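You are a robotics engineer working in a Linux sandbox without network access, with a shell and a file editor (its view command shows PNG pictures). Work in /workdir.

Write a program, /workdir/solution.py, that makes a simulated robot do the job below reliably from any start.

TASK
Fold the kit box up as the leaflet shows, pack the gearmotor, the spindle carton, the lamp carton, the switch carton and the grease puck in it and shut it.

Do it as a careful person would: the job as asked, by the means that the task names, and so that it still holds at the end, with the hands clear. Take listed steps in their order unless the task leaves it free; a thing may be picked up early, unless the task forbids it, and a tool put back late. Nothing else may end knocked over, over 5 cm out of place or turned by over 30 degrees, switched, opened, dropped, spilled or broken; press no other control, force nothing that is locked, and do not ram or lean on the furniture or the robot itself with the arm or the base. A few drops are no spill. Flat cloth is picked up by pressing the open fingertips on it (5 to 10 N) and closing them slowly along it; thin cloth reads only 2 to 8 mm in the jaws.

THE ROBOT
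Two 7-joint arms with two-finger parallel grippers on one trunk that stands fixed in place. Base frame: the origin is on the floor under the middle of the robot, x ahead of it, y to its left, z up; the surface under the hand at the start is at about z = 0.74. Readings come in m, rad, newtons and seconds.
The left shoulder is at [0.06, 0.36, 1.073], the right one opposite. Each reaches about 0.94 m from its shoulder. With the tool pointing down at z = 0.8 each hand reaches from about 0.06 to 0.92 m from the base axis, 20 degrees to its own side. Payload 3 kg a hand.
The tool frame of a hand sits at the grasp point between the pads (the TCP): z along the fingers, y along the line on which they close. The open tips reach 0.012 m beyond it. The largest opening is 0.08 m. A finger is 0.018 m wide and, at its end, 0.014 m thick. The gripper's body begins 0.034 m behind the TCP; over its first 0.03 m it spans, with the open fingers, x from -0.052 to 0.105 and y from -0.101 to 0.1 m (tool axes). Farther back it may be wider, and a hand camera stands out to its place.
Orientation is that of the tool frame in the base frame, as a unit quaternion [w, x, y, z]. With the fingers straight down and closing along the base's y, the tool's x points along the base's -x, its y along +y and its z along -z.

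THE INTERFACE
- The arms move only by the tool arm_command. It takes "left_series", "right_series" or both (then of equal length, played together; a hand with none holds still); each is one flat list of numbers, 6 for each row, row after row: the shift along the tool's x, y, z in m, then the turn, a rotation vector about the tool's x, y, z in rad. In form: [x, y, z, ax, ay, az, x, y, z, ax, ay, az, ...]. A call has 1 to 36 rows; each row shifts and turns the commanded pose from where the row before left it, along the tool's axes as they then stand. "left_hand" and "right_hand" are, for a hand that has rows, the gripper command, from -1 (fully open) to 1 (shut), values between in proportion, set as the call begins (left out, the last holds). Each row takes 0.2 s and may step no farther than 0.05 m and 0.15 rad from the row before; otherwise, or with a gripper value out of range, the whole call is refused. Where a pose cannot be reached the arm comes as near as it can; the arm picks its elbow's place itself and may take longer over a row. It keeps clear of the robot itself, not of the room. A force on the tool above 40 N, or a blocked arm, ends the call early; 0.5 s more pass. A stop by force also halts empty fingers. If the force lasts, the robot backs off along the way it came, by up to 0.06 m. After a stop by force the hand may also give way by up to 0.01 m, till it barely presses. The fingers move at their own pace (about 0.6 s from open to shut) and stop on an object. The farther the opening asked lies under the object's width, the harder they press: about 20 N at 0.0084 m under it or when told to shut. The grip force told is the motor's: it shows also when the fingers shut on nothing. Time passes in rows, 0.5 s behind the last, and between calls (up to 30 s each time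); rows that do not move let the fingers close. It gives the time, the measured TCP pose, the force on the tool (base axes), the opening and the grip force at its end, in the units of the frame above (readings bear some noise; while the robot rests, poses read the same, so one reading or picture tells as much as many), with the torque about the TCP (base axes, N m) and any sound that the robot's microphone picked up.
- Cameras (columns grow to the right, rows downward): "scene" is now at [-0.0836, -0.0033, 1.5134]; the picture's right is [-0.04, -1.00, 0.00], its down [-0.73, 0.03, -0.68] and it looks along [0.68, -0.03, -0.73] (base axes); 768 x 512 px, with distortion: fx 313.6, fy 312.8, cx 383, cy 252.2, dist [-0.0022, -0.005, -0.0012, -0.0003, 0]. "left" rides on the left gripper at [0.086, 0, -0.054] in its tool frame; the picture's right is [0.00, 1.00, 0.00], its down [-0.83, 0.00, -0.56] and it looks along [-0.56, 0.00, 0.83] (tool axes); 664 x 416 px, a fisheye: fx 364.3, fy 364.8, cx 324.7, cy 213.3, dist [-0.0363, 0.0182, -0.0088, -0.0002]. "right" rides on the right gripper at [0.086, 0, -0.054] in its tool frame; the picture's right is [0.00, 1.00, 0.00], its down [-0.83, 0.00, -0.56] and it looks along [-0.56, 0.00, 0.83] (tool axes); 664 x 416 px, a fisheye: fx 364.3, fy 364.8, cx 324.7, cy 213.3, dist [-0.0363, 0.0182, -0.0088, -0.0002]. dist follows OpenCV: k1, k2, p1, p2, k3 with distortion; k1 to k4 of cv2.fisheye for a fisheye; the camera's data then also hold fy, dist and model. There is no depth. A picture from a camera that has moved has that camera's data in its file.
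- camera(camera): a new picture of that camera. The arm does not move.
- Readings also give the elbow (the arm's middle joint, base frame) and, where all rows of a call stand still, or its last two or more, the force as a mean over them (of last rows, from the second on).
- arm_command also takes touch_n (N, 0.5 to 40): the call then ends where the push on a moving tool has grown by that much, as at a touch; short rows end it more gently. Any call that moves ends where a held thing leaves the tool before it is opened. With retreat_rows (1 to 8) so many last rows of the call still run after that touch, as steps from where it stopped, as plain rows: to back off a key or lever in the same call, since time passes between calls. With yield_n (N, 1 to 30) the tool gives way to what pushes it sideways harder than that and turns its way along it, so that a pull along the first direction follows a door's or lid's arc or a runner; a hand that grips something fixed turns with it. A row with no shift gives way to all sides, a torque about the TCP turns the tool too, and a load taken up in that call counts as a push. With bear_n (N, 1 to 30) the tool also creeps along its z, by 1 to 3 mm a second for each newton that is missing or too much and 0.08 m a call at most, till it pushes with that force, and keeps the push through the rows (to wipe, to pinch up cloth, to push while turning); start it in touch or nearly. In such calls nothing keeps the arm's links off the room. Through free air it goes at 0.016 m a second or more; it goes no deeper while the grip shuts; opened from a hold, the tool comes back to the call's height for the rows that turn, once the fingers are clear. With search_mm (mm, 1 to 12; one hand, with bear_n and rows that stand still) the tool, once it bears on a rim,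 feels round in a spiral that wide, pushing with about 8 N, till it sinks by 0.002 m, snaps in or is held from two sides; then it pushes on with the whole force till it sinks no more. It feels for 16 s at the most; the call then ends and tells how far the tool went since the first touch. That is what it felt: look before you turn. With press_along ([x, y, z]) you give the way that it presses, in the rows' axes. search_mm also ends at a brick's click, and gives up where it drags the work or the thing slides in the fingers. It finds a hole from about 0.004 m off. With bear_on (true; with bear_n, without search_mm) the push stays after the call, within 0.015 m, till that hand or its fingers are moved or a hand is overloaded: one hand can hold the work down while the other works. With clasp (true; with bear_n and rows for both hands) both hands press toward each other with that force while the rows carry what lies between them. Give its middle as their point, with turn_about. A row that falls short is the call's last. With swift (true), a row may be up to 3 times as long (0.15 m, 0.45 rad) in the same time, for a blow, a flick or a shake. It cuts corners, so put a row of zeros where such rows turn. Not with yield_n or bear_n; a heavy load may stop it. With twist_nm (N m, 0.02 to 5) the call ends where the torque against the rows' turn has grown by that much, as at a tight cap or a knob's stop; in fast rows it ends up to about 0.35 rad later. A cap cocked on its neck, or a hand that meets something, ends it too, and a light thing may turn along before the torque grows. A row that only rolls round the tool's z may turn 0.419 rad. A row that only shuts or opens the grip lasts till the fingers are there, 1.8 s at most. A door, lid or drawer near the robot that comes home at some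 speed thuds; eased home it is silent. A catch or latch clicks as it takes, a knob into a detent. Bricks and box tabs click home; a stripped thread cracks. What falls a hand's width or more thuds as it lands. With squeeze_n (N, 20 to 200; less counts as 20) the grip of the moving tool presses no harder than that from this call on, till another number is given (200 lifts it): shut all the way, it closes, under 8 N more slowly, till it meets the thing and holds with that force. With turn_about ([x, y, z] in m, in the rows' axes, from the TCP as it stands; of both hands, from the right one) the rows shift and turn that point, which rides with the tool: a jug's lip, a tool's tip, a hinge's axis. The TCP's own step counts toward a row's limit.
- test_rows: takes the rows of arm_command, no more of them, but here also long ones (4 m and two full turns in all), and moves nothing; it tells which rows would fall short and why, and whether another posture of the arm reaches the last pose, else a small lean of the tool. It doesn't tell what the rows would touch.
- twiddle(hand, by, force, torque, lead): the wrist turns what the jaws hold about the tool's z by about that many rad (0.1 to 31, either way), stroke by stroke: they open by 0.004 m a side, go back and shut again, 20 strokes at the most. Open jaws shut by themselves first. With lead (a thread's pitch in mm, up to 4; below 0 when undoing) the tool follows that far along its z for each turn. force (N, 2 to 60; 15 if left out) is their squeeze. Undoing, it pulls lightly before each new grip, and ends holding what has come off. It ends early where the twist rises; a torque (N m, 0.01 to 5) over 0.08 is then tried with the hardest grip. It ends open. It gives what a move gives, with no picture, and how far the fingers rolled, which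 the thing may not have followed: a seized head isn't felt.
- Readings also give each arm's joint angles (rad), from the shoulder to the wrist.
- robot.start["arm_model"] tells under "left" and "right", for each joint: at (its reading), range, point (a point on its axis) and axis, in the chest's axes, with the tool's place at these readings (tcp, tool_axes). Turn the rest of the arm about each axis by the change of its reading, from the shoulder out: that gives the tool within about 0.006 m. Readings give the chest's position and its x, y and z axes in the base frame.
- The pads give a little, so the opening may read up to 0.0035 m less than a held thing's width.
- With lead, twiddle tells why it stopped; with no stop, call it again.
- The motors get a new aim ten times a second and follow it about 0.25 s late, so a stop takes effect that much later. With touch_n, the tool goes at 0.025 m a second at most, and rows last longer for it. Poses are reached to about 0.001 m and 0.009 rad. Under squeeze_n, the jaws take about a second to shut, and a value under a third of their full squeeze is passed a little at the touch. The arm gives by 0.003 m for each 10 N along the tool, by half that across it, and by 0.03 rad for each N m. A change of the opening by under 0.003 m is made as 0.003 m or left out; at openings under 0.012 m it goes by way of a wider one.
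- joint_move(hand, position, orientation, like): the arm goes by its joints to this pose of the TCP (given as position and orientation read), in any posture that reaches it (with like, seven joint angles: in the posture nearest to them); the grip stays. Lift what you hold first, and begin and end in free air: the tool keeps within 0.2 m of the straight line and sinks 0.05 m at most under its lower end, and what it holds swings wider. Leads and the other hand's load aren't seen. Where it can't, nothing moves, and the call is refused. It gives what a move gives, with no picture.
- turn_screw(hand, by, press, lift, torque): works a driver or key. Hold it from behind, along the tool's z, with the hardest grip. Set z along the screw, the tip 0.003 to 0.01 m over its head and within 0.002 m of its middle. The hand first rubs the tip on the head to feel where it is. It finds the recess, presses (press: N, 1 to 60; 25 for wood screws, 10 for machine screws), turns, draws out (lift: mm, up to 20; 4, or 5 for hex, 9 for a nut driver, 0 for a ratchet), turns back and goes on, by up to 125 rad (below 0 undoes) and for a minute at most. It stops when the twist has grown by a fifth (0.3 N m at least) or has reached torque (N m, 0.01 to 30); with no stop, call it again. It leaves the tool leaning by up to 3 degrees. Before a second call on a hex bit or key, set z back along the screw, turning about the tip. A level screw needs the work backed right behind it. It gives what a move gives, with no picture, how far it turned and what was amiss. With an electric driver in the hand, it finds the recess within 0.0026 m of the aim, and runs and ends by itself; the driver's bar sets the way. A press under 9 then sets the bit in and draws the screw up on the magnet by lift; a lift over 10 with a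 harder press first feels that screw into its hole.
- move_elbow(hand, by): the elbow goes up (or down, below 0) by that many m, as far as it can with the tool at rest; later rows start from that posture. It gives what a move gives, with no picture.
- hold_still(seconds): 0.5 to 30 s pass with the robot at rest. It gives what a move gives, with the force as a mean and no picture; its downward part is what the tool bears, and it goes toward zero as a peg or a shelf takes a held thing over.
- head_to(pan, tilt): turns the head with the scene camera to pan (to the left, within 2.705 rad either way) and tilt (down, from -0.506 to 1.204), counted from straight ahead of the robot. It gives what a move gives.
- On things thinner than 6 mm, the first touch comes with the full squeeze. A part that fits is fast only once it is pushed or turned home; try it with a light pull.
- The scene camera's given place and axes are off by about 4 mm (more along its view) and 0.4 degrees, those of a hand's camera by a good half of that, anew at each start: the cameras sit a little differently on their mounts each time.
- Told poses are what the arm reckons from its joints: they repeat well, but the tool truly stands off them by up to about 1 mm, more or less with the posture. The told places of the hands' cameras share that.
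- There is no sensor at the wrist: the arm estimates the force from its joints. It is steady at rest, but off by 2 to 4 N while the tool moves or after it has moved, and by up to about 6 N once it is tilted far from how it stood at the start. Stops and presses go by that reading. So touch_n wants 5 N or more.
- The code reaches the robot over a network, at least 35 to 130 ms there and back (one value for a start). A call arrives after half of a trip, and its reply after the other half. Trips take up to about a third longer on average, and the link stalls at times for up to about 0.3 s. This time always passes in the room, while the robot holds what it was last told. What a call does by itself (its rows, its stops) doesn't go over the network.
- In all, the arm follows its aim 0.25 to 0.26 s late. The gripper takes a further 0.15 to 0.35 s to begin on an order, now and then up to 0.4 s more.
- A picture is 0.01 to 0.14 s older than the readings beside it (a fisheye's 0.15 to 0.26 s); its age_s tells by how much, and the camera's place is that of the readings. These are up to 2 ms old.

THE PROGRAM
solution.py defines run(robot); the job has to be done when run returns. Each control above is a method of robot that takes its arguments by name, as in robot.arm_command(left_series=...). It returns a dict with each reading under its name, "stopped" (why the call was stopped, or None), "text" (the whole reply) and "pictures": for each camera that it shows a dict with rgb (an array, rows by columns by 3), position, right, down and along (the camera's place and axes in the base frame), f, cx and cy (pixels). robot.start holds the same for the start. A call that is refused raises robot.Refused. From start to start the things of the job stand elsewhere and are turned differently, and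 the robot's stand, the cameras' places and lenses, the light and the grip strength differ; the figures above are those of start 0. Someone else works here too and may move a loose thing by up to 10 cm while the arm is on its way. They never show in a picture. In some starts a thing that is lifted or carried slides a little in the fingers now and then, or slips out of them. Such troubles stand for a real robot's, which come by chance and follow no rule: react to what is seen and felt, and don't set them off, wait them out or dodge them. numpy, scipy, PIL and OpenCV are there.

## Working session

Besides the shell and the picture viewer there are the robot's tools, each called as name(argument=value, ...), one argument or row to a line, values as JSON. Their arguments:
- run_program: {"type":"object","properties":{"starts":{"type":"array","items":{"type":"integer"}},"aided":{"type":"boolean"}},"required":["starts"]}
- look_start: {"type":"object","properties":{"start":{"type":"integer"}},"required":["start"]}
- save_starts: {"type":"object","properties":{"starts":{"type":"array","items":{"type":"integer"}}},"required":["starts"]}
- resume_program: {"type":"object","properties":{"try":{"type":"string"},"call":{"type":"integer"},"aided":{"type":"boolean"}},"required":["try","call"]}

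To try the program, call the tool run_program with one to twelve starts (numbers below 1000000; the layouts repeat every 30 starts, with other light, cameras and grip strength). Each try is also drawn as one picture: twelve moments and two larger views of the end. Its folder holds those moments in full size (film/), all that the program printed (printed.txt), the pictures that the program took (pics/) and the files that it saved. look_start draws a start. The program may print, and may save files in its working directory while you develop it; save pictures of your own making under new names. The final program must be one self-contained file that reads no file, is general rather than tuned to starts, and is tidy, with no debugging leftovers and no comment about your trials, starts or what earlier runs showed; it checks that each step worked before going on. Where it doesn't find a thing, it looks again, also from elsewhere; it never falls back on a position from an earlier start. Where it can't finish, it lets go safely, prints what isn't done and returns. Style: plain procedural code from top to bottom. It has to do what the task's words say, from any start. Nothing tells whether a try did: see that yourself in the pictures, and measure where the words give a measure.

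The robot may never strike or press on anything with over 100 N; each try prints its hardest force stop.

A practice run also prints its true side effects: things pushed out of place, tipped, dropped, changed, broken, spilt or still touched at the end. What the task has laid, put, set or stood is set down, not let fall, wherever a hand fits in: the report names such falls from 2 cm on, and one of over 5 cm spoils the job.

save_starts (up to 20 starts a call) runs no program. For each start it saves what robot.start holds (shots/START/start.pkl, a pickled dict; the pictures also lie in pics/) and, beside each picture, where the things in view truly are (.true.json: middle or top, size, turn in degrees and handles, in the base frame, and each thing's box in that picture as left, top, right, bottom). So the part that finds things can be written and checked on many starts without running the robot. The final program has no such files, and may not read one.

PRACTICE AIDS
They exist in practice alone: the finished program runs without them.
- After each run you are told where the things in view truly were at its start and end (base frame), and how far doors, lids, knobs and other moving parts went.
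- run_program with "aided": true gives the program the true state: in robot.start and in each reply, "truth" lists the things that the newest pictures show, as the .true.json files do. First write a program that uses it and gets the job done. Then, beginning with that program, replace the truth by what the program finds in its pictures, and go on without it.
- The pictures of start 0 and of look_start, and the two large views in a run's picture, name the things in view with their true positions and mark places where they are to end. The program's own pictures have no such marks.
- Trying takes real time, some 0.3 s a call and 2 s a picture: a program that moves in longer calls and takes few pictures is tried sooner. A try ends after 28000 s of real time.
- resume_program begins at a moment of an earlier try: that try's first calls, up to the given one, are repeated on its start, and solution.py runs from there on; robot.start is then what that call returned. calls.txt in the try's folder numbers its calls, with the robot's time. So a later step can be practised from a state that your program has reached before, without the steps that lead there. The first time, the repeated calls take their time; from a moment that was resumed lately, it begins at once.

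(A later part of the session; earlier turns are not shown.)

```bash
cd /workdir && cat src/4_carry.py
```

```text
# ---------------------------------------------------------------- picking up and setting down

# Where the hands work low down round the box: ranges of x and y in the box frame.
WORK_ROOM = [((-270, 215), (-230, 390)), ((-125, 125), (-250, 505)), ((-35, 35), (-350, 0))]


def height_map(without=None):
    """How high things stand on each cell of the plan, widened by a margin."""
    level = np.cumsum(state["fixtures"], axis=0).clip(0, 45) * 2.0 * CELL + 25 * state["fixtures"]
    for name, (place, size) in state["items"].items():
        if name != without:
            level[drawn([hull(solid(name, place, size))])] = size[2] + BOARD
    for name, (origin, axes) in panel_frames(state["box"], state["angles"]).items():
        rim = RIMS[name][:, 0]
        points = np.concatenate([rim + (rim.mean(0) - rim) * share for share in np.arange(0, 1, 0.07)]) @ axes.T + origin
        column, row = np.round(cells(points)).astype(int).T
        np.maximum.at(level, (row.clip(0, len(PLAN_X) - 1), column.clip(0, len(PLAN_Y) - 1)), points[:, 2])
    return cv2.dilate(level.astype(np.float32), cv2.getStructuringElement(cv2.MORPH_ELLIPSE, (5, 5)))


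def hand_points(opening):
    """Points of the hand in tool axes; those behind the fingertips stand out by a margin."""
    fingers = [block((-9, 0, 9), [side * (opening / 2 + y) for side in (-1, 1) for y in ys], [z])
               for ys, z in (((2, 8, FINGER), 12), ([18], -10), ([26], -22))]
    return np.concatenate(fingers + [
        block((-30, -15, 0, 15, 30), range(-105, 106, 15), [-30]), block((-55, -42), (-16, 0, 16), [-34]),
        block((75, 95, 115), (-24, -8, 8, 24), (-36, -85)), block((-55, 55), range(-100, 101, 25), [-110])])


def headroom(pose, points, level):
    spots = points @ pose[1].T + pose[0]
    return (spots[:, 2] - value_at(level, spots)).min()


def reachable(hand, pose):
    wrist = pose[0] - 207 * pose[1][:, 2] - SHOULDER * [1, OUTWARD[hand], 1]
    roll = (yaw_of(hand, pose[1]) - np.degrees(np.arctan2(wrist[1], wrist[0]))) * OUTWARD[hand]
    return np.hypot(*wrist[:2]) > 320 and np.linalg.norm(wrist) < 790 and -195 < roll < 105


def fly(hand, goal, load=None, opening=None):
    """Go to a pose over all that stands in the way. A load is kept as low as it can be."""
    start = state["aim"][hand]
    level, points, margin = height_map(load), hand_points(OPEN), 60
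    if load:
        points, margin = np.r_[hand_points(state["grip"]["width"]), state["grip"]["points"]], 14
        level = cv2.dilate(level, np.ones((7, 7)))
    yaws = yaw_of(hand, start[1]), yaw_of(hand, goal[1])
    ends = [(pose[0], turn(UP, -yaw) @ pose[1]) for pose, yaw in zip((start, goal), yaws)]
    count = 2 + int(max(np.linalg.norm(goal[0] - start[0]) / 22, abs(yaws[1] - yaws[0]) / 6))
    path = []
    for share in np.linspace(0, 1, count):
        position, rotation = between(*ends, share)
        path.append((position, turn(UP, np.interp(share, [0, 1], yaws)) @ rotation))
    needed = np.array([pose[0][2] + max(0, margin - headroom(pose, points, level)) for pose in path])
    steps = np.arange(count)
    heights = [(needed - 16 * np.maximum(abs(steps - i) - 1, 0)).max() for i in steps]
    path = [shifted(pose, (height - pose[0][2]) * UP) for pose, height in zip(path, heights)]
    return move({hand: path + ([] if load else [goal])}, None if opening is None else {hand: opening}, step=30)


def grasps(name, level):
    """The ways to take a part as (cost, hand, pose, width, opening), the best first.

    A cost under 100 means an upright grip across its width, fit for packing it.
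    """
    (x, y, yaw), size = state["items"][name]
    found = []
    turns = range(0, 360, 15) if name == "grease puck" else (0, 180) if name == "gearmotor" else range(0, 360, 90)
    for hand in HANDS:
        for angle in turns if y * OUTWARD[hand] > -150 else []:
            width = size[1] if angle % 180 == 0 else size[0]
            for lean in (0, -12, 12, -22, 22, -32, 32, -40, 40):
                pose = np.array([x, y, PARTS[name][2]]), tool(yaw + angle) @ turn([0, 1, 0], lean)
                for room in (24, 12):
                    opening = min(OPEN, width + room)
                    if reachable(hand, pose) and reachable(hand, shifted(pose, 75 * UP)) and \
                            headroom(pose, hand_points(opening), level) > 1:
                        cost = 100 * (lean != 0 or width > size[1]) + abs(lean) + 30 * (opening - width < 20) \
                            + abs(yaw_of(hand, pose[1]) + 45 * OUTWARD[hand]) / 10 + 20 * (y * OUTWARD[hand] < 0)
                        found.append((cost, hand, pose, width, opening))
    return sorted(found, key=lambda grasp: grasp[0])


def park(hands=HANDS):
    for hand in hands:
        if np.linalg.norm(state["aim"][hand][0] - parked(hand)[0]) > 1:
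            fly(hand, parked(hand), opening=OPEN)
            straighten_arm(hand)


def survey_parts(names):
    """Find parts from the head; those that it misses, with the hands' cameras."""
    park()
    missing = list(names)
    for camera in ("scene",) + HANDS:
        if missing:
            picture = lay_out(take_picture(camera))
            missing = [name for name in missing if not find_part(name, picture)]
    if missing:
        raise Unfinished(f"the {missing[0]} is not to be seen")


def pick_up(name):
    """Take a part, looking at it on the way down. Gives the grip, with the part's points in tool axes."""
    for _ in range(8):
        level = height_map(name)
        options = grasps(name, level)
        if not options:
            raise Unfinished(f"no grip on the {name} is within reach")
        _, hand, pose, _, opening = options[0]
        park([other for other in HANDS if other != hand])
        fly(hand, shifted(pose, 75 * UP), opening=opening)
        if not find_part(name, lay_out(take_picture(hand))):
            survey_parts([name])
            continue
        options = [grasp for grasp in grasps(name, level) if grasp[1] == hand and grasp[4] <= opening + 1
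                   and np.linalg.norm(grasp[2][0] - pose[0]) < 20 and np.trace(grasp[2][1].T @ pose[1]) > 2.85]
        if not options:
            continue
        cost, _, pose, width, _ = options[0]
        move({hand: shifted(pose, 45 * UP)})
        if move({hand: pose}, step=5, touch_n=8) and find_part(name, lay_out(take_picture(hand))) and \
                np.linalg.norm(state["items"][name][0][:2] - pose[0][:2]) < 6:
            move({hand: pose}, {hand: width - 3 if "carton" in name else width - 6})
            if abs(reading(hand, "width") * 1000 - width + 1.5) < 4 and reading(hand, "gripper_force") > 4:
                points = (solid(name, *state["items"][name]) - pose[0]) @ pose[1]
                state["grip"] = dict(hand=hand, pose=pose, width=width, upright=cost < 100, points=points)
                return state["grip"]
        move({hand: state["aim"][hand]}, {hand: opening})
        move({hand: shifted(pose, 75 * UP)}, step=20)
    raise Unfinished(f"the {name} could not be gripped")


def set_down(name, goal):
    """Carry the held part to a tool pose and let go of it there. False if it was lost on the way."""
    hand, width = state["grip"]["hand"], state["grip"]["width"]
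    held = fly(hand, goal, name) and reading(hand, "gripper_force") > 4
    if held:
        take_picture(hand)
        move({hand: shifted(goal, 40 * UP)} if state["aim"][hand][0][2] > goal[0][2] + 40 else {hand: state["aim"][hand]}, step=15)
        move({hand: shifted(goal, -0.5 * UP)}, step=5, touch_n=8)
    move({hand: state["aim"][hand]}, {hand: width + 8})
    move({hand: shifted(state["aim"][hand], 75 * UP)}, step=20)
    if not (held and find_part(name, lay_out(take_picture(hand)))):
        survey_parts([name])
    return held


def move_aside(name, busy):
    """Set the held part down on the nearest free spot outside the busy cells."""
    grip = state["grip"]
    hand, (position, rotation) = grip["hand"], grip["pose"]
    others = drawn([hull(solid(other, *state["items"][other])) for other in state["items"] if other != name])
    level, points = height_map(name), hand_points(grip["width"] + 8)
    reach = np.linalg.norm(PLAN - SHOULDER * [1, OUTWARD[hand], 0], axis=-1)
    free = (distance_to(busy) > 48) & (distance_to(~state["table"]) > 55) & (distance_to(state["fixtures"]) > 110) \
        & (reach > 345) & (reach < 750)
    cost = np.linalg.norm(PLAN - position * [1, 1, 0], axis=-1) + 8 * np.maximum(85 - distance_to(others), 0)
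    for spot in PLAN[free][np.argsort(cost[free])][::7]:
        goal = spot + position[2] * UP, rotation
        if reachable(hand, goal) and headroom(goal, points, level) > 1:
            return set_down(name, goal)
    set_down(name, grip["pose"])
    raise Unfinished(f"there is no free spot for the {name}")


def work_room(places, stations):
    """The cells that the card sweeps through these places and the hands need at these stations."""
    shapes = [outline for place in places for outline in outlines(place, state["angles"])]
    for origin, axes in map(frame_of, stations):
        shapes += [hull(block(xs, ys, [0]) @ axes.T + origin) for xs, ys in WORK_ROOM]
    return drawn(shapes)


def clear(busy):
    """Move every part out of the busy cells."""
    for _ in range(12):
        gaps = distance_to(busy)
        inside = [name for name, item in state["items"].items() if value_at(gaps, solid(name, *item)).min() < 10]
        if not inside:
            return
        name = min(inside, key=lambda name: min([grasp[0] for grasp in grasps(name, height_map(name))], default=np.inf))
        pick_up(name)
        move_aside(name, busy)
    raise Unfinished("the parts could not be cleared from round the box")


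def is_packed(name):
    origin, axes = frame_of(state["box"])
    return np.abs((solid(name, *state["items"][name]) - origin) @ axes)[:, :2].max() < 97


def pack(name):
    """Put a part on its place in the box; one that lies awkwardly is first set down nearer."""
    x, y, yaw = PARTS[name][3]
    for _ in range(5):
        grip = pick_up(name)
        if not grip["upright"]:
            move_aside(name, work_room([], [state["box"]]))
            continue
        goal = at([x, y, grip["pose"][0][2] + BOARD], tool(-yaw * OUTWARD[grip["hand"]]))
        if set_down(name, goal) and is_packed(name):
            return
    raise Unfinished(f"the {name} is not in the box")
```

```bash
cd /workdir && cat src/5_fold.py
```

```text
# ---------------------------------------------------------------- folding

def holding(x, y, rotation, opening=0.0):
    """A way to pin the card to the table with the fingertips."""
    return dict(point=np.array([x, y, BOARD]), rotation=rotation, opening=opening,
                part=tip_corner(rotation, -UP, opening))


def hold_pose(hold, above, place=None):
    """The pose that far above the card. Below zero the arm's give turns depth into force."""
    return at(hold["point"] + above * UP, hold["rotation"], hold["part"], place)


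def let_go(hand, hold):
    move({hand: [hold_pose(hold, 4), hold_pose(hold, 20)]}, step=10)


def fold_panel(name, pusher, hold, offset, lifting, pushing, to, dwell):
    """Fold a single panel: lift it by its edge, then push it far over, as it springs back by half.

    The other hand pins the card. The pusher meets the panel offset along its edge, with one
    rotation for lifting and another for pushing.
    """
    holder = HANDS[1 - HANDS.index(pusher)]
    _, hinge_point, direction, outline = PANELS[name]
    out = heading(direction)
    hinge = out[:2] @ hinge_point
    length = max(np.array(outline) @ out[:2]) - hinge
    aside = offset * abs(np.cross(out, UP))
    corner = tip_corner(lifting, -UP - 0.3 * out)
    angle = state["angles"].get(name, 0.0)

    def finger(outward, height, rotation=lifting):
        return at(outward * out + aside + height * UP, rotation, corner)

    def beside(angle):
        return finger(hinge + length * cos(angle) + 6, max(2, length * sin(angle) - 10), pushing)

    openings = {pusher: 0, holder: hold["opening"]}
    if angle > 15:
        travel({pusher: beside(min(angle, 45)), holder: hold_pose(hold, 6)}, 100, openings)
        move({holder: hold_pose(hold, -11)}, step=3)
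    else:
        edge = hinge + length
        travel({pusher: finger(edge + 4, 8), holder: hold_pose(hold, 6)}, 100, openings)
        move({pusher: finger(edge + 4, -2.5), holder: hold_pose(hold, -11)}, step=3)
        pinned, floor = where(holder, hold["part"]), where(pusher, corner)[2]
        move({pusher: finger(edge - 5.4, floor - 1.5)}, step=3)
        aim = floor - 1.5 - max(0, where(pusher, corner)[2] - floor - 0.4)
        move({pusher: finger(edge - 12, aim)}, step=3)
        caught = where(pusher, corner)
        give = (where(holder, hold["part"]) - pinned) @ out
        bite = caught @ out - (edge - 12)
        hinge = caught @ out - length

        def lifted(angle):
            under = np.interp(angle, [0, 10], [0, 125 / length])
            return finger(hinge + (length - bite) * cos(angle) - under * sin(angle) - give * (1 - cos(angle)),
                          caught[2] + (aim - caught[2] + under) * cos(angle) + (length - 0.8 * bite) * sin(angle))

        angle = 21.3
        move({pusher: [lifted(a) for a in np.linspace(0, 45, 9)]}, step=4)
        back = [lifted(a) for a in np.linspace(45, angle, 4)[1:]]
        hinge -= give
        move({pusher: back + [finger(hinge + length * cos(angle) + 6, length * sin(angle) + 1), beside(angle)]}, step=6)

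    first = min(angle, 45)
    lean = np.degrees(np.arcsin(-pushing[:, 2] @ out))

    def pushed(angle, lead, press):
        along, face = out * cos(angle) + UP * sin(angle), UP * cos(angle) - out * sin(angle)
        inset = out * sin(lean) + UP * cos(lean) if angle < 90 - lean else along
        point = hinge * out + aside + BOARD / 2 * (UP - face) + lead * face + (length - press) * along - 10 * inset
        upright = turn(np.cross(out, UP), np.interp(angle, [140, 175], [0, lean - 4]))
        return at(np.maximum(point, [-np.inf, -np.inf, 2]), upright @ pushing, corner)

    move({pusher: [pushed(a, np.interp(a, [first, first + 15, 110, 150], [0, 2.5, 3, 2]),
                          np.interp(a, [first - 1, first + 3, 60, 90], [0, 3, 3, 0]))
                   for a in [*np.arange(first, to, 5), to]]}, step=5)
    wait(dwell)
    rest = 0.54 * to - 6
    away = finger(hinge + length * cos(rest) + 16, length * sin(rest) + 3, pushing)
    move({pusher: [pushed(a, -1, 0) for a in np.arange(to - 10, rest - 8, -10)] + [away]}, step=10)
    let_go(holder, hold)


def fold_far_side():
    fold_panel("far side", RIGHT, holding(-59, 15, tool(-30, -18, 9)), -15, tool(0, -3, -15), tool(20, 14, -15), 160, 3)


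def fold_near_side():
    fold_panel("near side", LEFT, holding(52, -18, tool(180, 17, -15)), 18, tool(0, 3, 13), tool(0, -14, 13), 160, 3)


def fold_far_wing():
    fold_panel("far wing", LEFT, holding(-62, 235, tool(30, -18, -12)), 275, tool(0, -3, 15), tool(-20, 14, 17), 180, 2)


def fold_near_wing():
    fold_panel("near wing", RIGHT, holding(44, 277, tool(180, 17, 16)), 233, tool(0, 3, -13), tool(0, -14, -16), 180, 2)


def fold_flap():
    """Less far than the wings: its spring against the front wall is what keeps the lid shut."""
    fold_panel("flap", LEFT, holding(0, 200, tool(90, 0, -8)), 0, tool(-90, 12, -3), tool(-90, 8, 16), 125, 0.5)


def sweep_ear(hand, side, end):
    """Push an ear round with a fingertip that stays low on it, where it cannot jam."""
    def pushing(angle, above=0):
        rotation = tool(0, side * np.interp(angle, [30, 90, 130], [9, 4, 0]), end * np.interp(angle, [45, 90], [4, 0]))
        height, wall = np.interp(angle, [15, 55], [12, 27]), np.interp(angle, [60, 150], [82, 72])
        along = np.array([-side * sin(angle), end * cos(angle), 0])
        face = np.array([-side * cos(angle), -end * sin(angle), 0])
        hinge = np.array([side * (96.5 + height * cos(wall) / sin(wall)), end * 98.2, height + above])
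        girth = rotation @ (tip_corner(rotation, face) - TIP) @ face
        return at(hinge + np.interp(angle, [0, 90, 160], [36, 38, 32]) * along - (girth + 0.5) * face, rotation, TIP)

    travel({hand: pushing(-35)}, 90, {hand: 0})
    move({hand: [pushing(a) for a in range(-15, 166, 15)]}, step=8)
    move({hand: [pushing(a) for a in range(150, 69, -20)] + [pushing(70, 50)]}, step=15)


def nudge_side(hand, side):
    """Stand a side upright again after the work on its ears has spread it."""
    rotation = tool(0)
    corner = tip_corner(rotation, np.array([-side, 0, -1.0]))
    poses = [at([side * x, -70, z], rotation, corner) for x, z in ((122, 38), (96, 38), (104, 38), (112, 38), (115, 70))]
    travel({hand: poses[0]}, 70, {hand: 0})
    move({hand: poses[1:]}, step=4)


def fold_ears(end, sides):
    """Turn in the ears at the back (end 1) or the front (end -1), the other hand pinning the card."""
    hand, holder = HANDS if end > 0 else HANDS[::-1]
    hold = holding(0, -150 if end > 0 else 160, tool(0, 5), OPEN)
    travel({holder: hold_pose(hold, 6), hand: at([0, 190 * end, 100], tool(0))}, 90, {holder: OPEN})
    move({holder: hold_pose(hold, -9)}, step=4)
    for side in sides:
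        sweep_ear(hand, side, end)
        if end < 0:
            nudge_side(hand, side)
    let_go(holder, hold)


def raise_front_wall():
    """Lift the front panels by their edge with one finger, walk the other under it and raise them."""
    hold, opening = holding(0, 15, tool(0, 0, 10)), 20.0
    edge, length = -203.7, 102.2

    def finger(y, z, rotation, which=1, inset=0):
        corner = tip_corner(rotation, np.array([which, 1, -1.0]), opening) - [0, 0, inset]
        return at([which * (opening / 2 + FINGER), y, z], rotation, corner)

    first = tool(92, 12, 2)
    corner = tip_corner(first, np.array([1, 1, -1.0]), opening)
    travel({RIGHT: finger(edge - 4, 8, first), LEFT: hold_pose(hold, 6)}, 100, {RIGHT: opening, LEFT: 0})
    move({RIGHT: finger(edge - 4, -2.5, first), LEFT: hold_pose(hold, -11)}, step=3)
    move({RIGHT: finger(edge + 7, where(RIGHT, corner)[2] - 2, first)}, step=3)
    hinge = where(RIGHT, corner)[1] + length

    def arc(angle, bite):
        return hinge - (length - bite) * cos(angle), 1 + (length - bite) * sin(angle)

    def raised(angle):
        rotation = tool(np.interp(angle, [13, 40], [84, 88]), np.interp(angle, [13, 40], [-20, -8]),
                        np.interp(angle, [15, 35], [0, -20]))
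        return finger(*arc(angle, np.interp(angle, [13, 30], [5, 8])), rotation, -1, 16)

    move({RIGHT: [finger(*arc(a, 4.5), tool(np.interp(a, [0, 6], [92, 100]), np.interp(a, [2, 13], [12, -20]), 2))
                  for a in np.linspace(0, 13, 7)]}, step=4)
    move({RIGHT: finger(*arc(13, 4.5), tool(84, -20), -1, 16)}, step=4, spin=2.9)
    move({RIGHT: [raised(a) for a in range(15, 66, 5)]}, step=6)
    move({RIGHT: [finger(*arc(a, bite), tool(88, -8, -20), -1, 16)
                  for a, bite in ((55, 2), (45, 2), (35, 2), (26, 2), (24, -14))]}, step=10)
    let_go(LEFT, hold)


def roll_front_wall():
    """Stand the front wall up and roll the inner wall over the ears, then pinch the two together."""
    hold, opening = holding(0, 165, tool(0, 5), OPEN), 44.0

    def standing(angle):
        along, face = np.array([0, -cos(angle), sin(angle)]), np.array([0, sin(angle), cos(angle)])
        reach = 102 * along - 10 * np.array([0, -sin(15), cos(15)]) if angle < 75 else 92 * along
        return at([0, -101.5, 1.5] + 1.5 * face + reach, tool(0, 0, -15), [0, opening / 2 + FINGER, 12])

    def rolling(angle):
        along, face = np.array([0, sin(angle), cos(angle)]), np.array([0, cos(angle), -sin(angle)])
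        rotation = tool(0, 0, -np.interp(angle, [70, 125], [15, 6]))
        crease = np.array([0, -101.5 + 6.9 * sin(angle / 2), 49.6 + 6.9 * cos(angle / 2)])
        point = crease + np.interp(angle, [0, 50, 100], [38, 33, 27]) * along + 2 * face
        return at(point - abs(FINGER / 2 * rotation[:, 1] @ face) * face, rotation, [0, (opening + FINGER) / 2, 12])

    travel({LEFT: hold_pose(hold, 6), RIGHT: standing(18)}, 110, {LEFT: OPEN, RIGHT: opening})
    move({LEFT: hold_pose(hold, -9)}, step=4)
    move({RIGHT: [standing(a) for a in range(25, 91, 5)]}, step=10)
    move({RIGHT: [rolling(a) for a in range(10, 121, 10)]}, step=6)
    move({RIGHT: at([0, -98, 21], tool(0))}, step=5)
    move({RIGHT: at([0, -92, 21], tool(0))}, {RIGHT: 26})
    move({RIGHT: at([0, -96, 21], tool(0)), LEFT: hold_pose(hold, 4)})
    move({RIGHT: at([0, -97.5, 21], tool(0))}, {RIGHT: 0})
    press_tabs_home()
    move({LEFT: hold_pose(hold, 80)}, step=20)


def press_tabs_home():
    """Push the pinched wall down so that its tabs start, then press it home with the palm."""
    move({RIGHT: at([0, -97.5, 6], tool(0))}, step=3)
    move({RIGHT: at([0, -97.5, 12], tool(0))}, step=3)
    move({RIGHT: at([0, -97.5, 12], tool(0))}, {RIGHT: 30})
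    move({RIGHT: at([0, -97.5, 6], tool(0))}, step=2)
    move({RIGHT: [at([0, -97.5, z], tool(0)) for z in (20, 90)]}, step=20)


def on_lid(wall, lid, along, outside=0.0):
    """A point along the lid and outside its middle plane, for given angles of back wall and lid."""
    slope = wall + lid
    return np.array([0, 101.5 + 48 * cos(wall) + along * cos(slope) + outside * sin(slope),
                     1.5 + 48 * sin(wall) + along * sin(slope) - outside * cos(slope)])


# slope of the lid, where along it the finger pushes, lean of the finger
LID_RISE = [(12, 183, 55), (20, 181, 70), (30, 175, 80), (40, 165, 84), (50, 150, 86), (60, 130, 86),
            (66, 112, 86), (72, 90, 86), (80, 72, 82), (90, 65, 74), (100, 65, 66)]


def under_lid(slope, along, lean, gap=0.0):
    """The finger under the lid. It slides toward the hinge, so that the back wall rises first."""
    rotation = tool(90, 0, lean)
    wall = min(90, slope - np.interp(slope, [0, 30, 100], [0, 10, 15]))
    if slope < 90 - lean:
        point = on_lid(wall, slope - wall, 194 + gap * cos(slope + lean), 1 + gap) + rotation @ TIP
    else:
        point = on_lid(wall, slope - wall, along, 1.5 + gap)
    return at(point, rotation, [9, 0, 12])


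def raise_back_wall():
    """Lift the lid by its flap, get a finger under it and stand the back wall up to crease it."""
    hold = holding(0, -45, tool(90, 0, 4))

    def on_flap(slope, off=0):
        flap, lid = slope + np.interp(slope, [0, 30], [70, 62]), min(0.4 * slope, 12)
        return at(on_lid(slope - lid, lid, 193) + (27 + off) * np.array([0, cos(flap), sin(flap)]), tool(0, 0, 90 - flap))

    travel({LEFT: on_flap(0, 30), RIGHT: hold_pose(hold, 6)}, 110, {LEFT: 36, RIGHT: 0})
    move({LEFT: on_flap(0), RIGHT: hold_pose(hold, -6)}, step=5)
    move({LEFT: on_flap(0)}, {LEFT: 0})
    move({LEFT: [on_flap(a) for a in (*range(5, 61, 5), 50, 40, 30, 20, 14)]}, step=20)
    move({LEFT: [on_flap(14)] * 3 + [on_flap(14, 45)]}, {LEFT: 44}, step=20)
    travel({LEFT: shifted(under_lid(7.5, 183, 45), 55 * heading(state["box"][2] + 90))}, 130, {LEFT: 0})
    move({LEFT: [under_lid(*stage) for stage in [(7.5, 183, 45)] + LID_RISE]}, step=12)
    move({LEFT: [under_lid(*stage) for stage in LID_RISE[-2:2:-1] + [(35, 175, 80), (35, 215, 80, 15)]]}, step=25)
    move({RIGHT: hold_pose(hold, 80)}, step=20)


def shut_lid():
    """Swing the lid over, steer its flap inside the front wall and press the lid down."""
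    stop, steering, corner = tool(90, 0, -22), tool(90, 0, -8), [-9, 0, 12]

    def astride(slope, yaw=0, y=104, above=0):
        """One finger on the lid and, once the hand is open, the other behind the back wall."""
        z = 49.5 + (1.5 + (101.5 - y + OPEN * cos(30)) * sin(slope)) / cos(slope) + above
        return at([0, y - OPEN / 2 * cos(30), z - OPEN / 2 * sin(30)], tool(yaw, 0, 30), TIP)

    def tucking(slope, flap):
        point = on_lid(90, slope - 90, 193) + 26 * np.array([0, cos(slope + flap), sin(slope + flap)])
        return at(point + 1.5 * np.array([0, sin(slope + flap), -cos(slope + flap)]), steering, corner)

    behind = shifted(under_lid(14, 183, 58), 55 * heading(state["box"][2] + 90))
    travel({LEFT: behind, RIGHT: at([0, -112, 24], stop, corner)}, 210, {LEFT: 0, RIGHT: OPEN})
    move({RIGHT: at([0, -103, 24], stop, corner)}, step=5)
    move({LEFT: [under_lid(*stage) for stage in [(14, 183, 58)] + LID_RISE[1:]]}, step=15)
    over = [under_lid(a, np.interp(a, [100, 135], [65, 56]), np.interp(a, [100, 135], [66, 34])) for a in range(105, 136, 5)]
    move({LEFT: over + [astride(38, yaw, 106) for yaw in (90, 45, 0)]}, step=8)
    move({LEFT: astride(38, 0, 106)}, {LEFT: OPEN})
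    move({RIGHT: [at([0, -170, 30], stop, corner), at([0, -170, 105], steering, corner)]}, step=20)
    move({LEFT: [astride(28, 0, 107), astride(24, 0, 106), astride(20)]}, step=6)
    move({RIGHT: [tucking(160, flap) for flap in range(35, 106, 10)]}, step=8)
    move({LEFT: [astride(15), astride(12), astride(9)], RIGHT: [tucking(165, 109), tucking(168, 110), tucking(171, 106)]}, step=4)
    move({LEFT: [astride(7), astride(3)], RIGHT: [at([0, -100, 56], steering, corner), at([0, -115, 70], steering, corner)]}, step=4)
    move({LEFT: [astride(3, 0, 108, 4), astride(3, 0, 110, 70), astride(3, 0, 160, 130)]}, step=15)
    flat = tool(90, 0, -5)
    pressing = [at([0, -75, z], flat, tip_corner(flat, -UP, OPEN)) for z in (85, 60, 48, 60, 160)]
    move({RIGHT: pressing[:3]}, step=5)
    move({RIGHT: pressing[3:]}, step=20)
```

```bash
cd /workdir && cat src/6_run.py src/dev.py x2.py lg.sh
```

```text
# ---------------------------------------------------------------- the job

def find_box():
    """Survey the table from high up, and settle which hand is to work at the lid's end."""
    state["reply"] = state["robot"].head_to(pan=0.0, tilt=0.85)
    rest_at({hand: parked(hand) for hand in HANDS}, 300)
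    for _ in range(2):
        scene = lay_out(take_picture("scene"))
        find_table(scene)
        state["box"] = search_box(scene)
        if cos(state["box"][2]) > 0:
            break
        state["mirror"] = state["mirror"] * [1, -1, 1]
        state["aim"] = {hand: measured(hand) for hand in HANDS}
    find_fixtures(scene)
    fit_box([scene])
    pictures = [scene] + [lay_out(take_picture(hand)) for hand in HANDS]
    if fit_box(pictures, reaches=(16, 8, 4, 3), calibrate=True) < 0.5:
        raise Unfinished("the flat box is not to be seen")
    find_table(lay_out(scene))
    find_fixtures(scene)


def choose_stations():
    """Where to fold the box, squared up: one place for the front end, one for all the rest.

    The near edges lie either well on the table or well past its edge, and the hands need room
    before the leaflet. Close to the robot, the front end must be clear of the right shoulder.
    """
    gaps = distance_to(state["fixtures"])
    far = np.array([[x, y, 0] for x, ys in ((194, (-120, -80)), (181, (-50, 10)), (165, (50, 100, 160)), (140, (200, 250)),
                                            (183, (300, 370))) for y in ys])
    options = []
    for x in [state["edge"] + 110, *np.arange(state["edge"] + 160, 606, 5)]:
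        room = value_at(gaps, far + [x, -110, 0]).min()
        options.append((abs(x - 565) + 120 * (x < state["edge"] + 160) + 30 * max(0, 12 - room), x))
    x = min(options)[1]
    return np.array([x, -110.0, 0.0]), np.array([x, -110 + 1.4 * max(0, 560 - x), 0.0])


def drag_way(goal):
    """Places through which the card is slid: first squared up and to the right depth, then sideways."""
    start = state["box"]
    pivot = np.array([0, 75, 0])
    squared = np.array([goal[0], (frame_of(start)[1] @ pivot)[1] + start[1] - pivot[1], goal[2]])
    return [a + (b - a) * share for a, b in ((start, squared), (squared, goal)) for share in np.linspace(0, 1, 7)[1:]]


def inspect(hinges=(), **expected):
    """Stand back and measure the box's place and the hinges that were worked on."""
    rest_at({hand: watching(hand) for hand in HANDS}, 235)
    pictures = [lay_out(take_picture(camera)) for camera in ("scene",) + HANDS]
    measure_box(pictures, hinges)


def measure_box(pictures, hinges):
    pass


def slide_box(way):
    """Slide the card with a fingertip pressed on each end of it, or the finished tray by its front wall."""
    if state["angles"].get("inner wall", 0) > 60:
        rest_at({hand: watching(hand) for hand in HANDS}, 235)
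        travel({RIGHT: at([0, -97.5, 32], tool(0))}, 100, {RIGHT: 36})
        move({RIGHT: state["aim"][RIGHT]}, {RIGHT: 0})
        move({RIGHT: [at([0, -97.5, 32], tool(0), place=place) for place in way]}, step=10, spin=3)
        move({RIGHT: state["aim"][RIGHT]}, {RIGHT: 36})
        return
    inside = distance_to(~state["table"])
    end = max(y for y in range(190, 291, 10) if y == 190 or value_at(inside, at([0, y, 0], DOWN)[0]) > 30)
    holds = {LEFT: holding(0, end, tool(0, 8, 5)), RIGHT: holding(0, -70, tool(0, 8, -5))}
    travel({hand: hold_pose(hold, 6) for hand, hold in holds.items()}, 235, {hand: 0 for hand in HANDS})
    move({hand: hold_pose(hold, -5) for hand, hold in holds.items()}, step=3)
    move({hand: [hold_pose(hold, -5, place) for place in way] for hand, hold in holds.items()}, step=10, spin=3)
    move({hand: hold_pose(hold, 8, way[-1]) for hand, hold in holds.items()}, step=5)


def bring_to(station, slack=1.0):
    """Slide the box to a station, unless it is there."""
    for _ in range(4):
        if (abs(state["box"] - station) < slack * np.array([5, 12, 2.5])).all():
            return
        way = drag_way(station)
        clear(work_room(way, [station]))
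        slide_box(way)
        state["box"] = state["station"] = station
        inspect()
        slack += 0.5
    raise Unfinished("the box could not be slid to where the hands can work on it")


def calibrate():
    """Refine the cameras' mounts on the flat card, seen from two sides by each hand."""
    pictures = []
    for yaw in (0, None):
        rest_at({hand: watching(hand, yaw) for hand in HANDS}, 235)
        pictures += [lay_out(take_picture(hand)) for hand in HANDS]
    fit_box(pictures + [lay_out(take_picture("scene"))], calibrate=True)


def fold(station, step, least):
    """Do a step until each of its hinges rests at its least angle or more."""
    for _ in range(3):
        bring_to(station, 3)
        step()
        inspect(least)
        if all(state["angles"].get(name, 0) >= angle for name, angle in least.items()):
            return
    raise Unfinished(f"the {' and the '.join(least)} would not stay folded")


def do_job():
    find_box()
    survey_parts(PARTS)
    main, front = choose_stations()
    state["station"] = main
    clear(work_room(drag_way(main), [main, front]))
    bring_to(main)
    calibrate()
    fold(main, fold_far_side, {"far side": 76})
    fold(main, fold_near_side, {"near side": 76})
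    fold(main, lambda: fold_ears(1, (1, -1)), {"far back ear": 70, "near back ear": 70})
    fold(front, lambda: fold_ears(-1, (1, -1)), {"far front ear": 70, "near front ear": 70, "far side": 78, "near side": 78})
    fold(front, raise_front_wall, {"front wall": 12})
    fold(front, roll_front_wall, {"front wall": 85, "wall top": 80, "inner wall": 80})
    fold(main, fold_far_wing, {"far wing": 88})
    fold(main, fold_near_wing, {"near wing": 88})
    fold(main, fold_flap, {"flap": 50})
    fold(main, raise_back_wall, {"back wall": 10})
    for name in PARTS:
        pack(name)
    inspect()
    shut_lid()
    inspect(["back wall", "lid", "flap"])


def run(robot):
    begin(robot)
    try:
        do_job()
    except (Unfinished, robot.Refused) as reason:
        print(f"Not finished: {reason}")


# ================================================================ development wrapper
import json, pickle, sys, time
from PIL import Image
np.set_printoptions(precision=2, suppress=True, linewidth=200)
D = dict(n=0, T={}, dry=False, tag='', last={}, look=0)
LOG = open('log.txt', 'w'); JL = open('joints.txt', 'w')
def log(*a): print(*a, file=LOG, flush=True)
def tagnow():
    f = sys._getframe(2); skip = ('move', 'travel', 'wait', 'take_picture', 'rest_at', 'call', '<lambda>', '<listcomp>', '<dictcomp>', 'straighten_arm', 'fly')
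    while f.f_back and f.f_code.co_name in skip: f = f.f_back
    return f"{f.f_code.co_name}:{f.f_lineno}"
def true_box():
    b = D['T']['kit box']; m = state['mirror'][1]
    return np.array([b['centre'][0]*1000, b['centre'][1]*1000*m, b['yaw'] if m > 0 else wrap(180-b['yaw'])])
def true_angles():
    A = {}
    for n, t in D['T'].items():
        if 'now' in t:
            a, b = ('near', 'far') if state['mirror'][1] > 0 else ('far', 'near')
            k = n[8:].replace('left', a).replace('right', b).replace('lid ', '')
            A[k] = t['now']
    return A
def short(n): return ''.join(w[0] for w in n.split()) if ' ' in n else n
def true_item(name):
    t = D['T'][name]; m = state['mirror'][1]
    return np.array([t['centre'][0]*1000, t['centre'][1]*1000*m, t['yaw']*m])
class Proxy:
    def __init__(s, robot):
        s.robot = robot; s.start = robot.start; s.Refused = robot.Refused; s.note(robot.start)
    def note(s, r):
        for t in r.get('truth') or []: D['T'][t['name']] = t
    def __getattr__(s, name):
        def call(**k):
            D['tag'] = tag = tagnow()
            try: r = getattr(s.robot, name)(**k)
            except s.Refused as e:
                log(f"[{D['n']}] {tag} {name} REFUSED {e}"); raise
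            D['n'] += 1; s.note(r); n = D['n']
            if name == 'camera':
                p = r['pictures'][k['camera']]
                if not D['dry']:
                    Image.fromarray(p['rgb']).save(f'p{n}.png')
                    pickle.dump(dict(pic={a: b for a, b in p.items() if a != 'rgb'}, truth=r.get('truth'), known=dict(D['T']), camera=k['camera'], tag=tag, look=D['look'],
                                     state={a: b for a, b in state.items() if a not in ('robot', 'heard', 'reply')}, reply={a: b for a, b in state['reply'].items() if a not in ('pictures', 'truth')}), open(f'p{n}.pkl', 'wb'))
                if r.get('truth'):
                    A = true_angles(); ch = {a: v for a, v in A.items() if abs(v-D['last'].get(a, 0)) >= 1.5}; D['last'].update(ch)
                    if ch: log(f"[{n}] pic {k['camera']} TRUE", ' '.join(f'{short(a)}={v:.0f}' for a, v in ch.items()))
            elif 'left_position' in r:
                print(json.dumps([n, tag, list(r['left_joint angles']), list(r['right_joint angles']), 'other arm' in r['text'], r['left_width'], r['right_width']], default=lambda a: a.tolist()), file=JL, flush=True)
                old = state['reply']; state['reply'] = r; t = f"[{n}] {tag} {'' if name == 'arm_command' else name} t={r['time']:.0f}"
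                for h in HANDS:
                    if arm(h)+'_series' in k or k.get('hand') == arm(h):
                        p = where(h) if 'box' in state else measured(h)[0]
                        t += f" {h[0]}:{np.round(p, 1)} F{np.round(np.array(reading(h, 'ft_force'))*state['mirror']).astype(int)} w{reading(h, 'width')*1e3:.1f}"
                        if abs(reading(h, 'gripper_force')) > 2 and reading(h, 'width') > 0.002: t += f" g{reading(h, 'gripper_force'):.0f}"
                        if name == 'joint_move': t += f" q{np.round(reading(h, 'joint angles'), 2)} from {np.round(old[arm(h)+'_joint angles'], 2)}"
                state['reply'] = old
                if r['stopped']: t += ' STOP '+str(r['stopped'])[:100]
                log(t, ' '.join(l for l in r['text'].split('\n') if not l.startswith(('time', 'left_', 'right_', 'chest', 'head', 'left joints', 'right joints', 'truth', 'pictures', 'stop')))[:200])
            return r
        return call

real_run = run
def use_truth(items=True, box=True):
    global find_part, measure_box
    def fp(name, picture):
        if name not in D['T']: return False
        state['items'][name] = true_item(name), PARTS[name][0]; return True
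    def mb(pictures, hinges):
        state['angles'] = true_angles(); state['box'] = true_box(); q = fit_box(pictures) if not D['dry'] else 1
        log('BOX', state['box'], 'true', true_box(), 'quality %.2f' % q)
    if items: find_part = fp
    if box: measure_box = mb
def run(robot):
    use_truth(); real_run(Proxy(robot))
#!/bin/bash
# lg.sh RUN PATTERN
grep -E "${2:-.}" /workdir/runs/$1/log.txt | sed -E 's/ t=[0-9.]+//; s/\[ +/[/g; s/ +\]/]/g; s/  +/ /g; s/ w0.0//g; s/\. / /g; s/\.\]/]/g' | cut -c1-${3:-170}
```

```bash
cd /workdir && ./lg.sh 056_start16 "BOX|STOP|TRUE|slide_box" 230 | tail -40; ls runs/056_start16 | head -20
```

```text
[161] slide_box:1143 l:[-18 349.3 25.1] F[1 -1 2] r:[-15.8 15.1 25.2] F[2 1 -1] 
BOX [442.58 33.31 0.31] true [443 32 0] quality 0.97
[170] sweep_ear:899 r:[71.6 -102.5 41.7] F[2 0 1] STOP stopped in row 23 (left hand): the force on the tool passed its limit at 40 N (the readings are from 
[171] sweep_ear:899 l:[-6.4 163 16] F[-1 3 1] w80.0 r:[69.9 -96.7 39.7] F[3 0 2] STOP stopped in row 4 (left hand): the force on the tool passed its limit at 40 N (the readings are from 
[185] pic scene TRUE fs=84 nfe=88 ffe=76 ns=83
BOX [444.52 46.05 1.89] true [445 45 2] quality 0.95
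[200] pic scene TRUE fs=81 iw=4 wt=15 fw=22
BOX [445.43 46.62 1.9] true [446 45 2] quality 0.94
[207] roll_front_wall:978 r:[1 -96.4 57.2] F[2 0 4] w44.1 STOP stopped in row 4 (right hand): the force on the tool passed its limit at 48 N (the readings are from 
[216] press_tabs_home:992 r:[-0.3 -99.5 87.8] F[2 0 0] w29.8 STOP stopped in row 5 (right hand): the held thing left the tool; the commanded pose is now the measured 
[221] pic scene TRUE lid=5 bw=5 fs=89 iw=68 wt=75 nfe=89 fw=86 ffe=89 ns=89
BOX [-23 472 25] true [-23 472 25] quality 0.00
[224] slide_box:1131 l:[387.8 -257.8 235.7] F[-1 -1 0] w79.8 r:[171.8 -719.5 235] F[2 -1 0] w79.8 
[225] slide_box:1131 l:[387.9 -257.9 235.8] F[0 -1 0] w79.8 r:[171.8 -719.7 235.1] F[2 -1 0] w79.8 
[226] slide_box:1132 r:[56.7 -303.7 144.6] F[2 -1 0] w35.9 right hand out of reach, approached as far as the arm can: row 14 (row 14: the arm would meet the other arm; short by 0.035 m and 0.052 rad)
[227] slide_box:1133 r:[56.8 -303.7 144.7] F[2 0 0] 
[228] slide_box:1134 r:[56.8 -303.7 144.7] F[2 0 0] right hand out of reach, approached as far as the arm can: row 1 (row 1: the arm would meet the other arm; short by 0.01 m and 0.017 rad)
[229] slide_box:1135 r:[56.8 -303.7 144.7] F[2 0 0] w35.9 
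BOX [-19 473 25] true [-19 473 25] quality 0.00
[235] slide_box:1131 l:[383.2 -256.9 234.6] F[-1 -1 0] w79.8 r:[168 -719.7 233] F[1 0 -1] w80.0 
[236] slide_box:1131 l:[383.4 -256.9 234.5] F[-1 -1 0] w79.8 r:[168.1 -719.8 233.1] F[1 0 -1] w80.0 
[237] slide_box:1132 r:[55.2 -301.6 144.3] F[3 1 0] w35.7 right hand out of reach, approached as far as the arm can: row 14 (row 14: the arm would meet the other arm; short by 0.033 m and 0.052 rad)
[238] slide_box:1133 r:[55.4 -301.7 144.5] F[4 0 -1] 
[239] slide_box:1134 r:[55.4 -301.7 144.5] F[4 0 -1] right hand out of reach, approached as far as the arm can: row 1 (row 1: the arm would meet the other arm; short by 0.009 m and 0.017 rad)
[240] slide_box:1135 r:[56.1 -300.7 144.5] F[2 1 -1] w35.9 
BOX [-19 473 25] true [-19 473 25] quality 0.00
[246] slide_box:1131 l:[383.4 -257 234.7] F[1 1 0] w79.8 r:[166 -719.1 236.5] F[1 -1 1] w80.0 
[247] slide_box:1131 l:[383.5 -257.1 234.6] F[1 1 0] w79.8 r:[165.9 -719.3 236.5] F[1 0 1] w80.0 
[248] slide_box:1132 r:[55 -301.8 144.1] F[2 0 1] w36.5 right hand out of reach, approached as far as the arm can: row 14 (row 14: the arm would meet the other arm; short by 0.033 m and 0.052 rad)
[249] slide_box:1133 r:[55.2 -301.9 144.2] F[1 0 1] 
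[250] slide_box:1134 r:[55.2 -301.9 144.3] F[1 0 0] right hand out of reach, approached as far as the arm can: row 1 (row 1: the arm would meet the other arm; short by 0.01 m and 0.017 rad)
[251] slide_box:1135 r:[55.2 -301.9 144.3] F[1 0 0] w35.9 
BOX [-19 473 25] true [-19 473 25] quality 0.00
[257] slide_box:1131 l:[383.8 -257.1 234.1] F[-1 0 -1] w79.8 r:[167.5 -718.8 235.1] F[1 0 0] w80.0 
[258] slide_box:1131 l:[383.9 -257.3 234.1] F[-1 0 -1] w79.8 r:[167.6 -718.8 235] F[1 0 0] w80.0 
[259] slide_box:1132 r:[54.5 -301.6 144.6] F[2 -1 0] w36.1 right hand out of reach, approached as far as the arm can: row 14 (row 14: the arm would meet the other arm; short by 0.033 m and 0.052 rad)
[260] slide_box:1133 r:[55.2 -301.8 144.8] F[1 0 0] 
[261] slide_box:1134 r:[55.2 -301.8 144.9] F[1 0 0] right hand out of reach, approached as far as the arm can: row 1 (row 1: the arm would meet the other arm; short by 0.01 m and 0.017 rad)
[262] slide_box:1135 r:[55.2 -301.8 144.9] F[1 0 0] w35.9 
BOX [-19 473 25] true [-19 473 25] quality 0.00
calls.txt
film
film.png
joints.txt
log.txt
p10.pkl
p10.png
p107.pkl
p107.png
p108.pkl
p108.png
p109.pkl
p109.png
p124.pkl
p124.png
p125.pkl
p125.png
p126.pkl
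p126.png
p13.pkl
```

```bash
cd /workdir && ./lg.sh 056_start1 "BOX|STOP|TRUE|roll_front|press_tabs|raise_front" 230 | tail -70
```

```text
BOX [559.88 -100.18 0.67] true [561 -99 1] quality 0.92
[222] roll_front_wall:974 l:[-7.9 165.2 22.5] F[-1 1 2] w80.0 r:[-0 -232.5 27.9] F[-1 0 -1] w43.8 
[223] roll_front_wall:975 l:[-7.7 164.7 15.2] F[-9 3 22] w79.8 
[224] roll_front_wall:976 r:[-0.7 -138 96.7] F[0 -2 1] w43.5 
[225] roll_front_wall:977 r:[-0.5 -99.1 54.7] F[-2 2 11] w44.7 g2 
[226] roll_front_wall:978 r:[-0.2 -96.9 22.7] F[0 2 3] w44.4 
[227] roll_front_wall:979 r:[-0.7 -91.3 21.4] F[-1 2 1] w27.0 
[228] roll_front_wall:980 l:[-8 165.5 19.6] F[-1 1 0] w80.0 r:[-0.3 -96.1 21.6] F[0 0 0] w26.7 g3 
[229] roll_front_wall:981 r:[0.3 -98 22] F[-1 0 3] w21.7 g18 
[230] press_tabs_home:988 r:[1 -97.6 18.3] F[-6 -1 27] w21.5 g17 
[231] press_tabs_home:989 r:[1.1 -97.6 18.3] F[-2 0 14] w21.5 g17 
[232] press_tabs_home:990 r:[0.8 -97.3 18.7] F[1 -1 -1] w30.7 
[233] press_tabs_home:991 r:[1.3 -97.1 16.5] F[-3 -1 21] w30.7 g2 
[234] press_tabs_home:992 r:[-1 -98.3 89.7] F[-1 0 -2] w30.7 
[235] roll_front_wall:983 l:[-8.1 165.8 95.9] F[-1 0 0] w80.0 
[242] pic scene TRUE lid=5 fw=49 iw=46 wt=54 bw=5
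BOX [462.61 -260.33 84.66] true [464 -254 85] quality 0.44
[248] pic left TRUE bw=-4
[267] pic left TRUE lid=-5
[269] set_down:715 r:[-174.3 44.9 21.2] F[1 0 0] w40.9 g12 STOP stopped in row 3 (left hand): the force on the tool changed by as much as was asked; the commanded p 
[273] slide_box:1140 l:[-8.6 177.1 204.9] F[2 0 2] r:[-6.3 -58.5 203.4] F[0 -1 -1] STOP stopped in row 31 (left hand): the arm was blocked (arm near the other arm); the commanded pose is n 
[274] slide_box:1140 l:[-7 178.4 184.5] F[-1 -1 1] r:[-6.1 -58 185.5] F[0 0 -1] STOP stopped in row 5 (left hand): the arm was blocked (arm near the other arm); the commanded pose is no 
[275] slide_box:1140 l:[-7 178.2 182.1] F[0 0 1] r:[-7 -57.5 182] F[0 0 -1] STOP stopped in row 3 (left hand): the arm was blocked (arm near the other arm); the commanded pose is no 
[276] slide_box:1140 l:[-7.1 177.6 180.4] F[0 0 0] r:[-7.2 -57.5 180.4] F[0 -1 -2] STOP stopped in row 3 (left hand): the arm was blocked (arm near the other arm); the commanded pose is no 
[277] slide_box:1141 l:[-7.2 178.3 175.7] F[1 0 1] r:[-7 -57.3 175.6] F[-1 1 -2] STOP stopped in row 4 (left hand): the arm was blocked (arm near the other arm); the commanded pose is no 
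[278] slide_box:1141 l:[-7.2 177.9 175.3] F[0 2 1] r:[-6.9 -57.4 175.3] F[-1 1 -2] STOP stopped in row 3 (left hand): the arm was blocked (arm near the other arm); the commanded pose is no 
[279] slide_box:1141 l:[-7.5 178 174.9] F[0 0 1] r:[-6.8 -57.5 174.8] F[-2 0 -2] STOP stopped in row 3 (left hand): the arm was blocked (arm near the other arm); the commanded pose is no 
[280] slide_box:1141 l:[-7.5 178.1 172.2] F[0 0 1] r:[-6.9 -57.7 172.6] F[-1 -2 0] STOP stopped in row 4 (left hand): the arm was blocked (arm near the other arm); the commanded pose is no 
[281] slide_box:1142 l:[57.6 119.8 23.8] F[0 0 4] r:[-54 -85.2 21.1] F[1 3 4] STOP stopped in row 26 (right hand): the force on the tool passed its limit at 44 N (the readings are fro 
[282] slide_box:1142 l:[59.2 117.7 24.4] F[-4 0 4] w0.6 r:[-53.7 -86.1 21.4] F[1 2 4] STOP stopped in row 4 (right hand): the force on the tool passed its limit at 43 N (the readings are from 
[283] slide_box:1142 l:[59.8 115.4 24.7] F[-4 0 6] w0.9 r:[-54 -86.4 21.3] F[1 2 6] STOP stopped in row 4 (right hand): the force on the tool passed its limit at 46 N (the readings are from 
[284] slide_box:1142 l:[61.7 111.6 25.4] F[-1 -1 2] w0.3 r:[-61.3 -85.5 20.2] F[-1 -5 1] STOP stopped in row 5 (right hand): the force on the tool passed its limit at 43 N (the readings are from 
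[294] pic scene TRUE lid=-21 ns=80 fw=39 bw=3 fs=70
BOX [571.74 -154.64 73.38] true [571 -152 74] quality 0.60
[308] pic scene TRUE flap=-2 lid=-2 ns=82 fw=31 bw=2
BOX [572.82 -121.67 10.71] true [574 -120 11] quality 0.80
[321] pic scene TRUE fw=28
BOX [564.3 -103.74 2.75] true [565 -102 3] quality 0.82
[324] roll_front_wall:974 l:[-8.1 164.9 22] F[0 -1 2] w80.0 r:[-0.2 -232.1 27] F[-1 0 2] w43.5 
[325] roll_front_wall:975 l:[-7.3 164.8 15.2] F[-8 4 22] w80.0 
[326] roll_front_wall:976 r:[-1.5 -137.2 96.5] F[0 -2 1] w43.5 
[327] roll_front_wall:977 r:[-1.3 -101.7 51] F[-2 1 3] w43.5 
[328] roll_front_wall:978 r:[-1.2 -97.5 23.3] F[1 2 4] w43.2 
[329] roll_front_wall:979 r:[-1 -93.4 22.5] F[1 -2 3] w27.0 
[330] roll_front_wall:980 l:[-7.9 165.6 19.5] F[-1 0 1] w80.0 r:[-0.7 -95.1 22.6] F[1 2 3] w26.1 
[331] roll_front_wall:981 r:[-0.5 -97.9 22.7] F[0 0 2] 
[332] press_tabs_home:988 r:[-0.4 -97.7 18.3] F[-9 -2 29] 
[333] press_tabs_home:989 r:[-0.4 -97.7 18.6] F[-1 0 15] 
[334] press_tabs_home:990 r:[-0.4 -97.7 20.5] F[0 1 2] w29.9 
[335] press_tabs_home:991 r:[-0.7 -97.1 17.8] F[-6 -2 29] w30.4 
[336] press_tabs_home:992 r:[-1.3 -97.7 90.2] F[0 0 -1] w29.9 
[337] roll_front_wall:983 l:[-9 165.5 96] F[-1 -1 1] w80.0 
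[344] pic scene TRUE lid=-3 nfe=92 fw=14 iw=79 wt=96 ffe=89
BOX [565.49 -110.25 2.44] true [566 -108 3] quality 0.81
[347] roll_front_wall:974 l:[-8 165.2 21.7] F[0 0 2] w80.0 r:[0.6 -232.7 27.6] F[-2 0 1] w43.5 
[348] roll_front_wall:975 l:[-7.6 164.9 15.5] F[-7 5 20] w80.0 
[349] roll_front_wall:976 r:[-0.1 -137.7 96.4] F[1 0 0] w43.5 
[350] roll_front_wall:977 r:[-0.1 -101.3 50.6] F[0 0 1] w43.5 
[351] roll_front_wall:978 r:[-0.1 -98.8 22.9] F[0 -2 2] w44.1 
[352] roll_front_wall:979 r:[0.2 -93.5 22.1] F[0 -3 3] w26.7 
[353] roll_front_wall:980 l:[-8.5 165.1 19.6] F[-1 -2 1] w80.0 r:[0.2 -96.1 21.8] F[1 1 3] w25.8 
[354] roll_front_wall:981 r:[0.2 -99 21.5] F[1 -1 2] 
[355] press_tabs_home:988 r:[0.4 -98.1 18.2] F[-10 -4 29] 
[356] press_tabs_home:989 r:[0.5 -98.1 18.4] F[-5 -2 15] 
[357] press_tabs_home:990 r:[0.6 -97.9 20.3] F[1 1 1] w29.9 
[358] press_tabs_home:991 r:[0.7 -97.5 17.9] F[-8 1 26] w29.9 
[359] press_tabs_home:992 r:[-0.1 -98.3 90.1] F[0 -1 0] w29.9 
[360] roll_front_wall:983 l:[-8.3 165.8 95.6] F[0 0 1] w80.0 
[367] pic scene TRUE ns=70 iw=76 wt=97
BOX [566.95 -117.54 2.17] true [567 -115 3] quality 0.82
```

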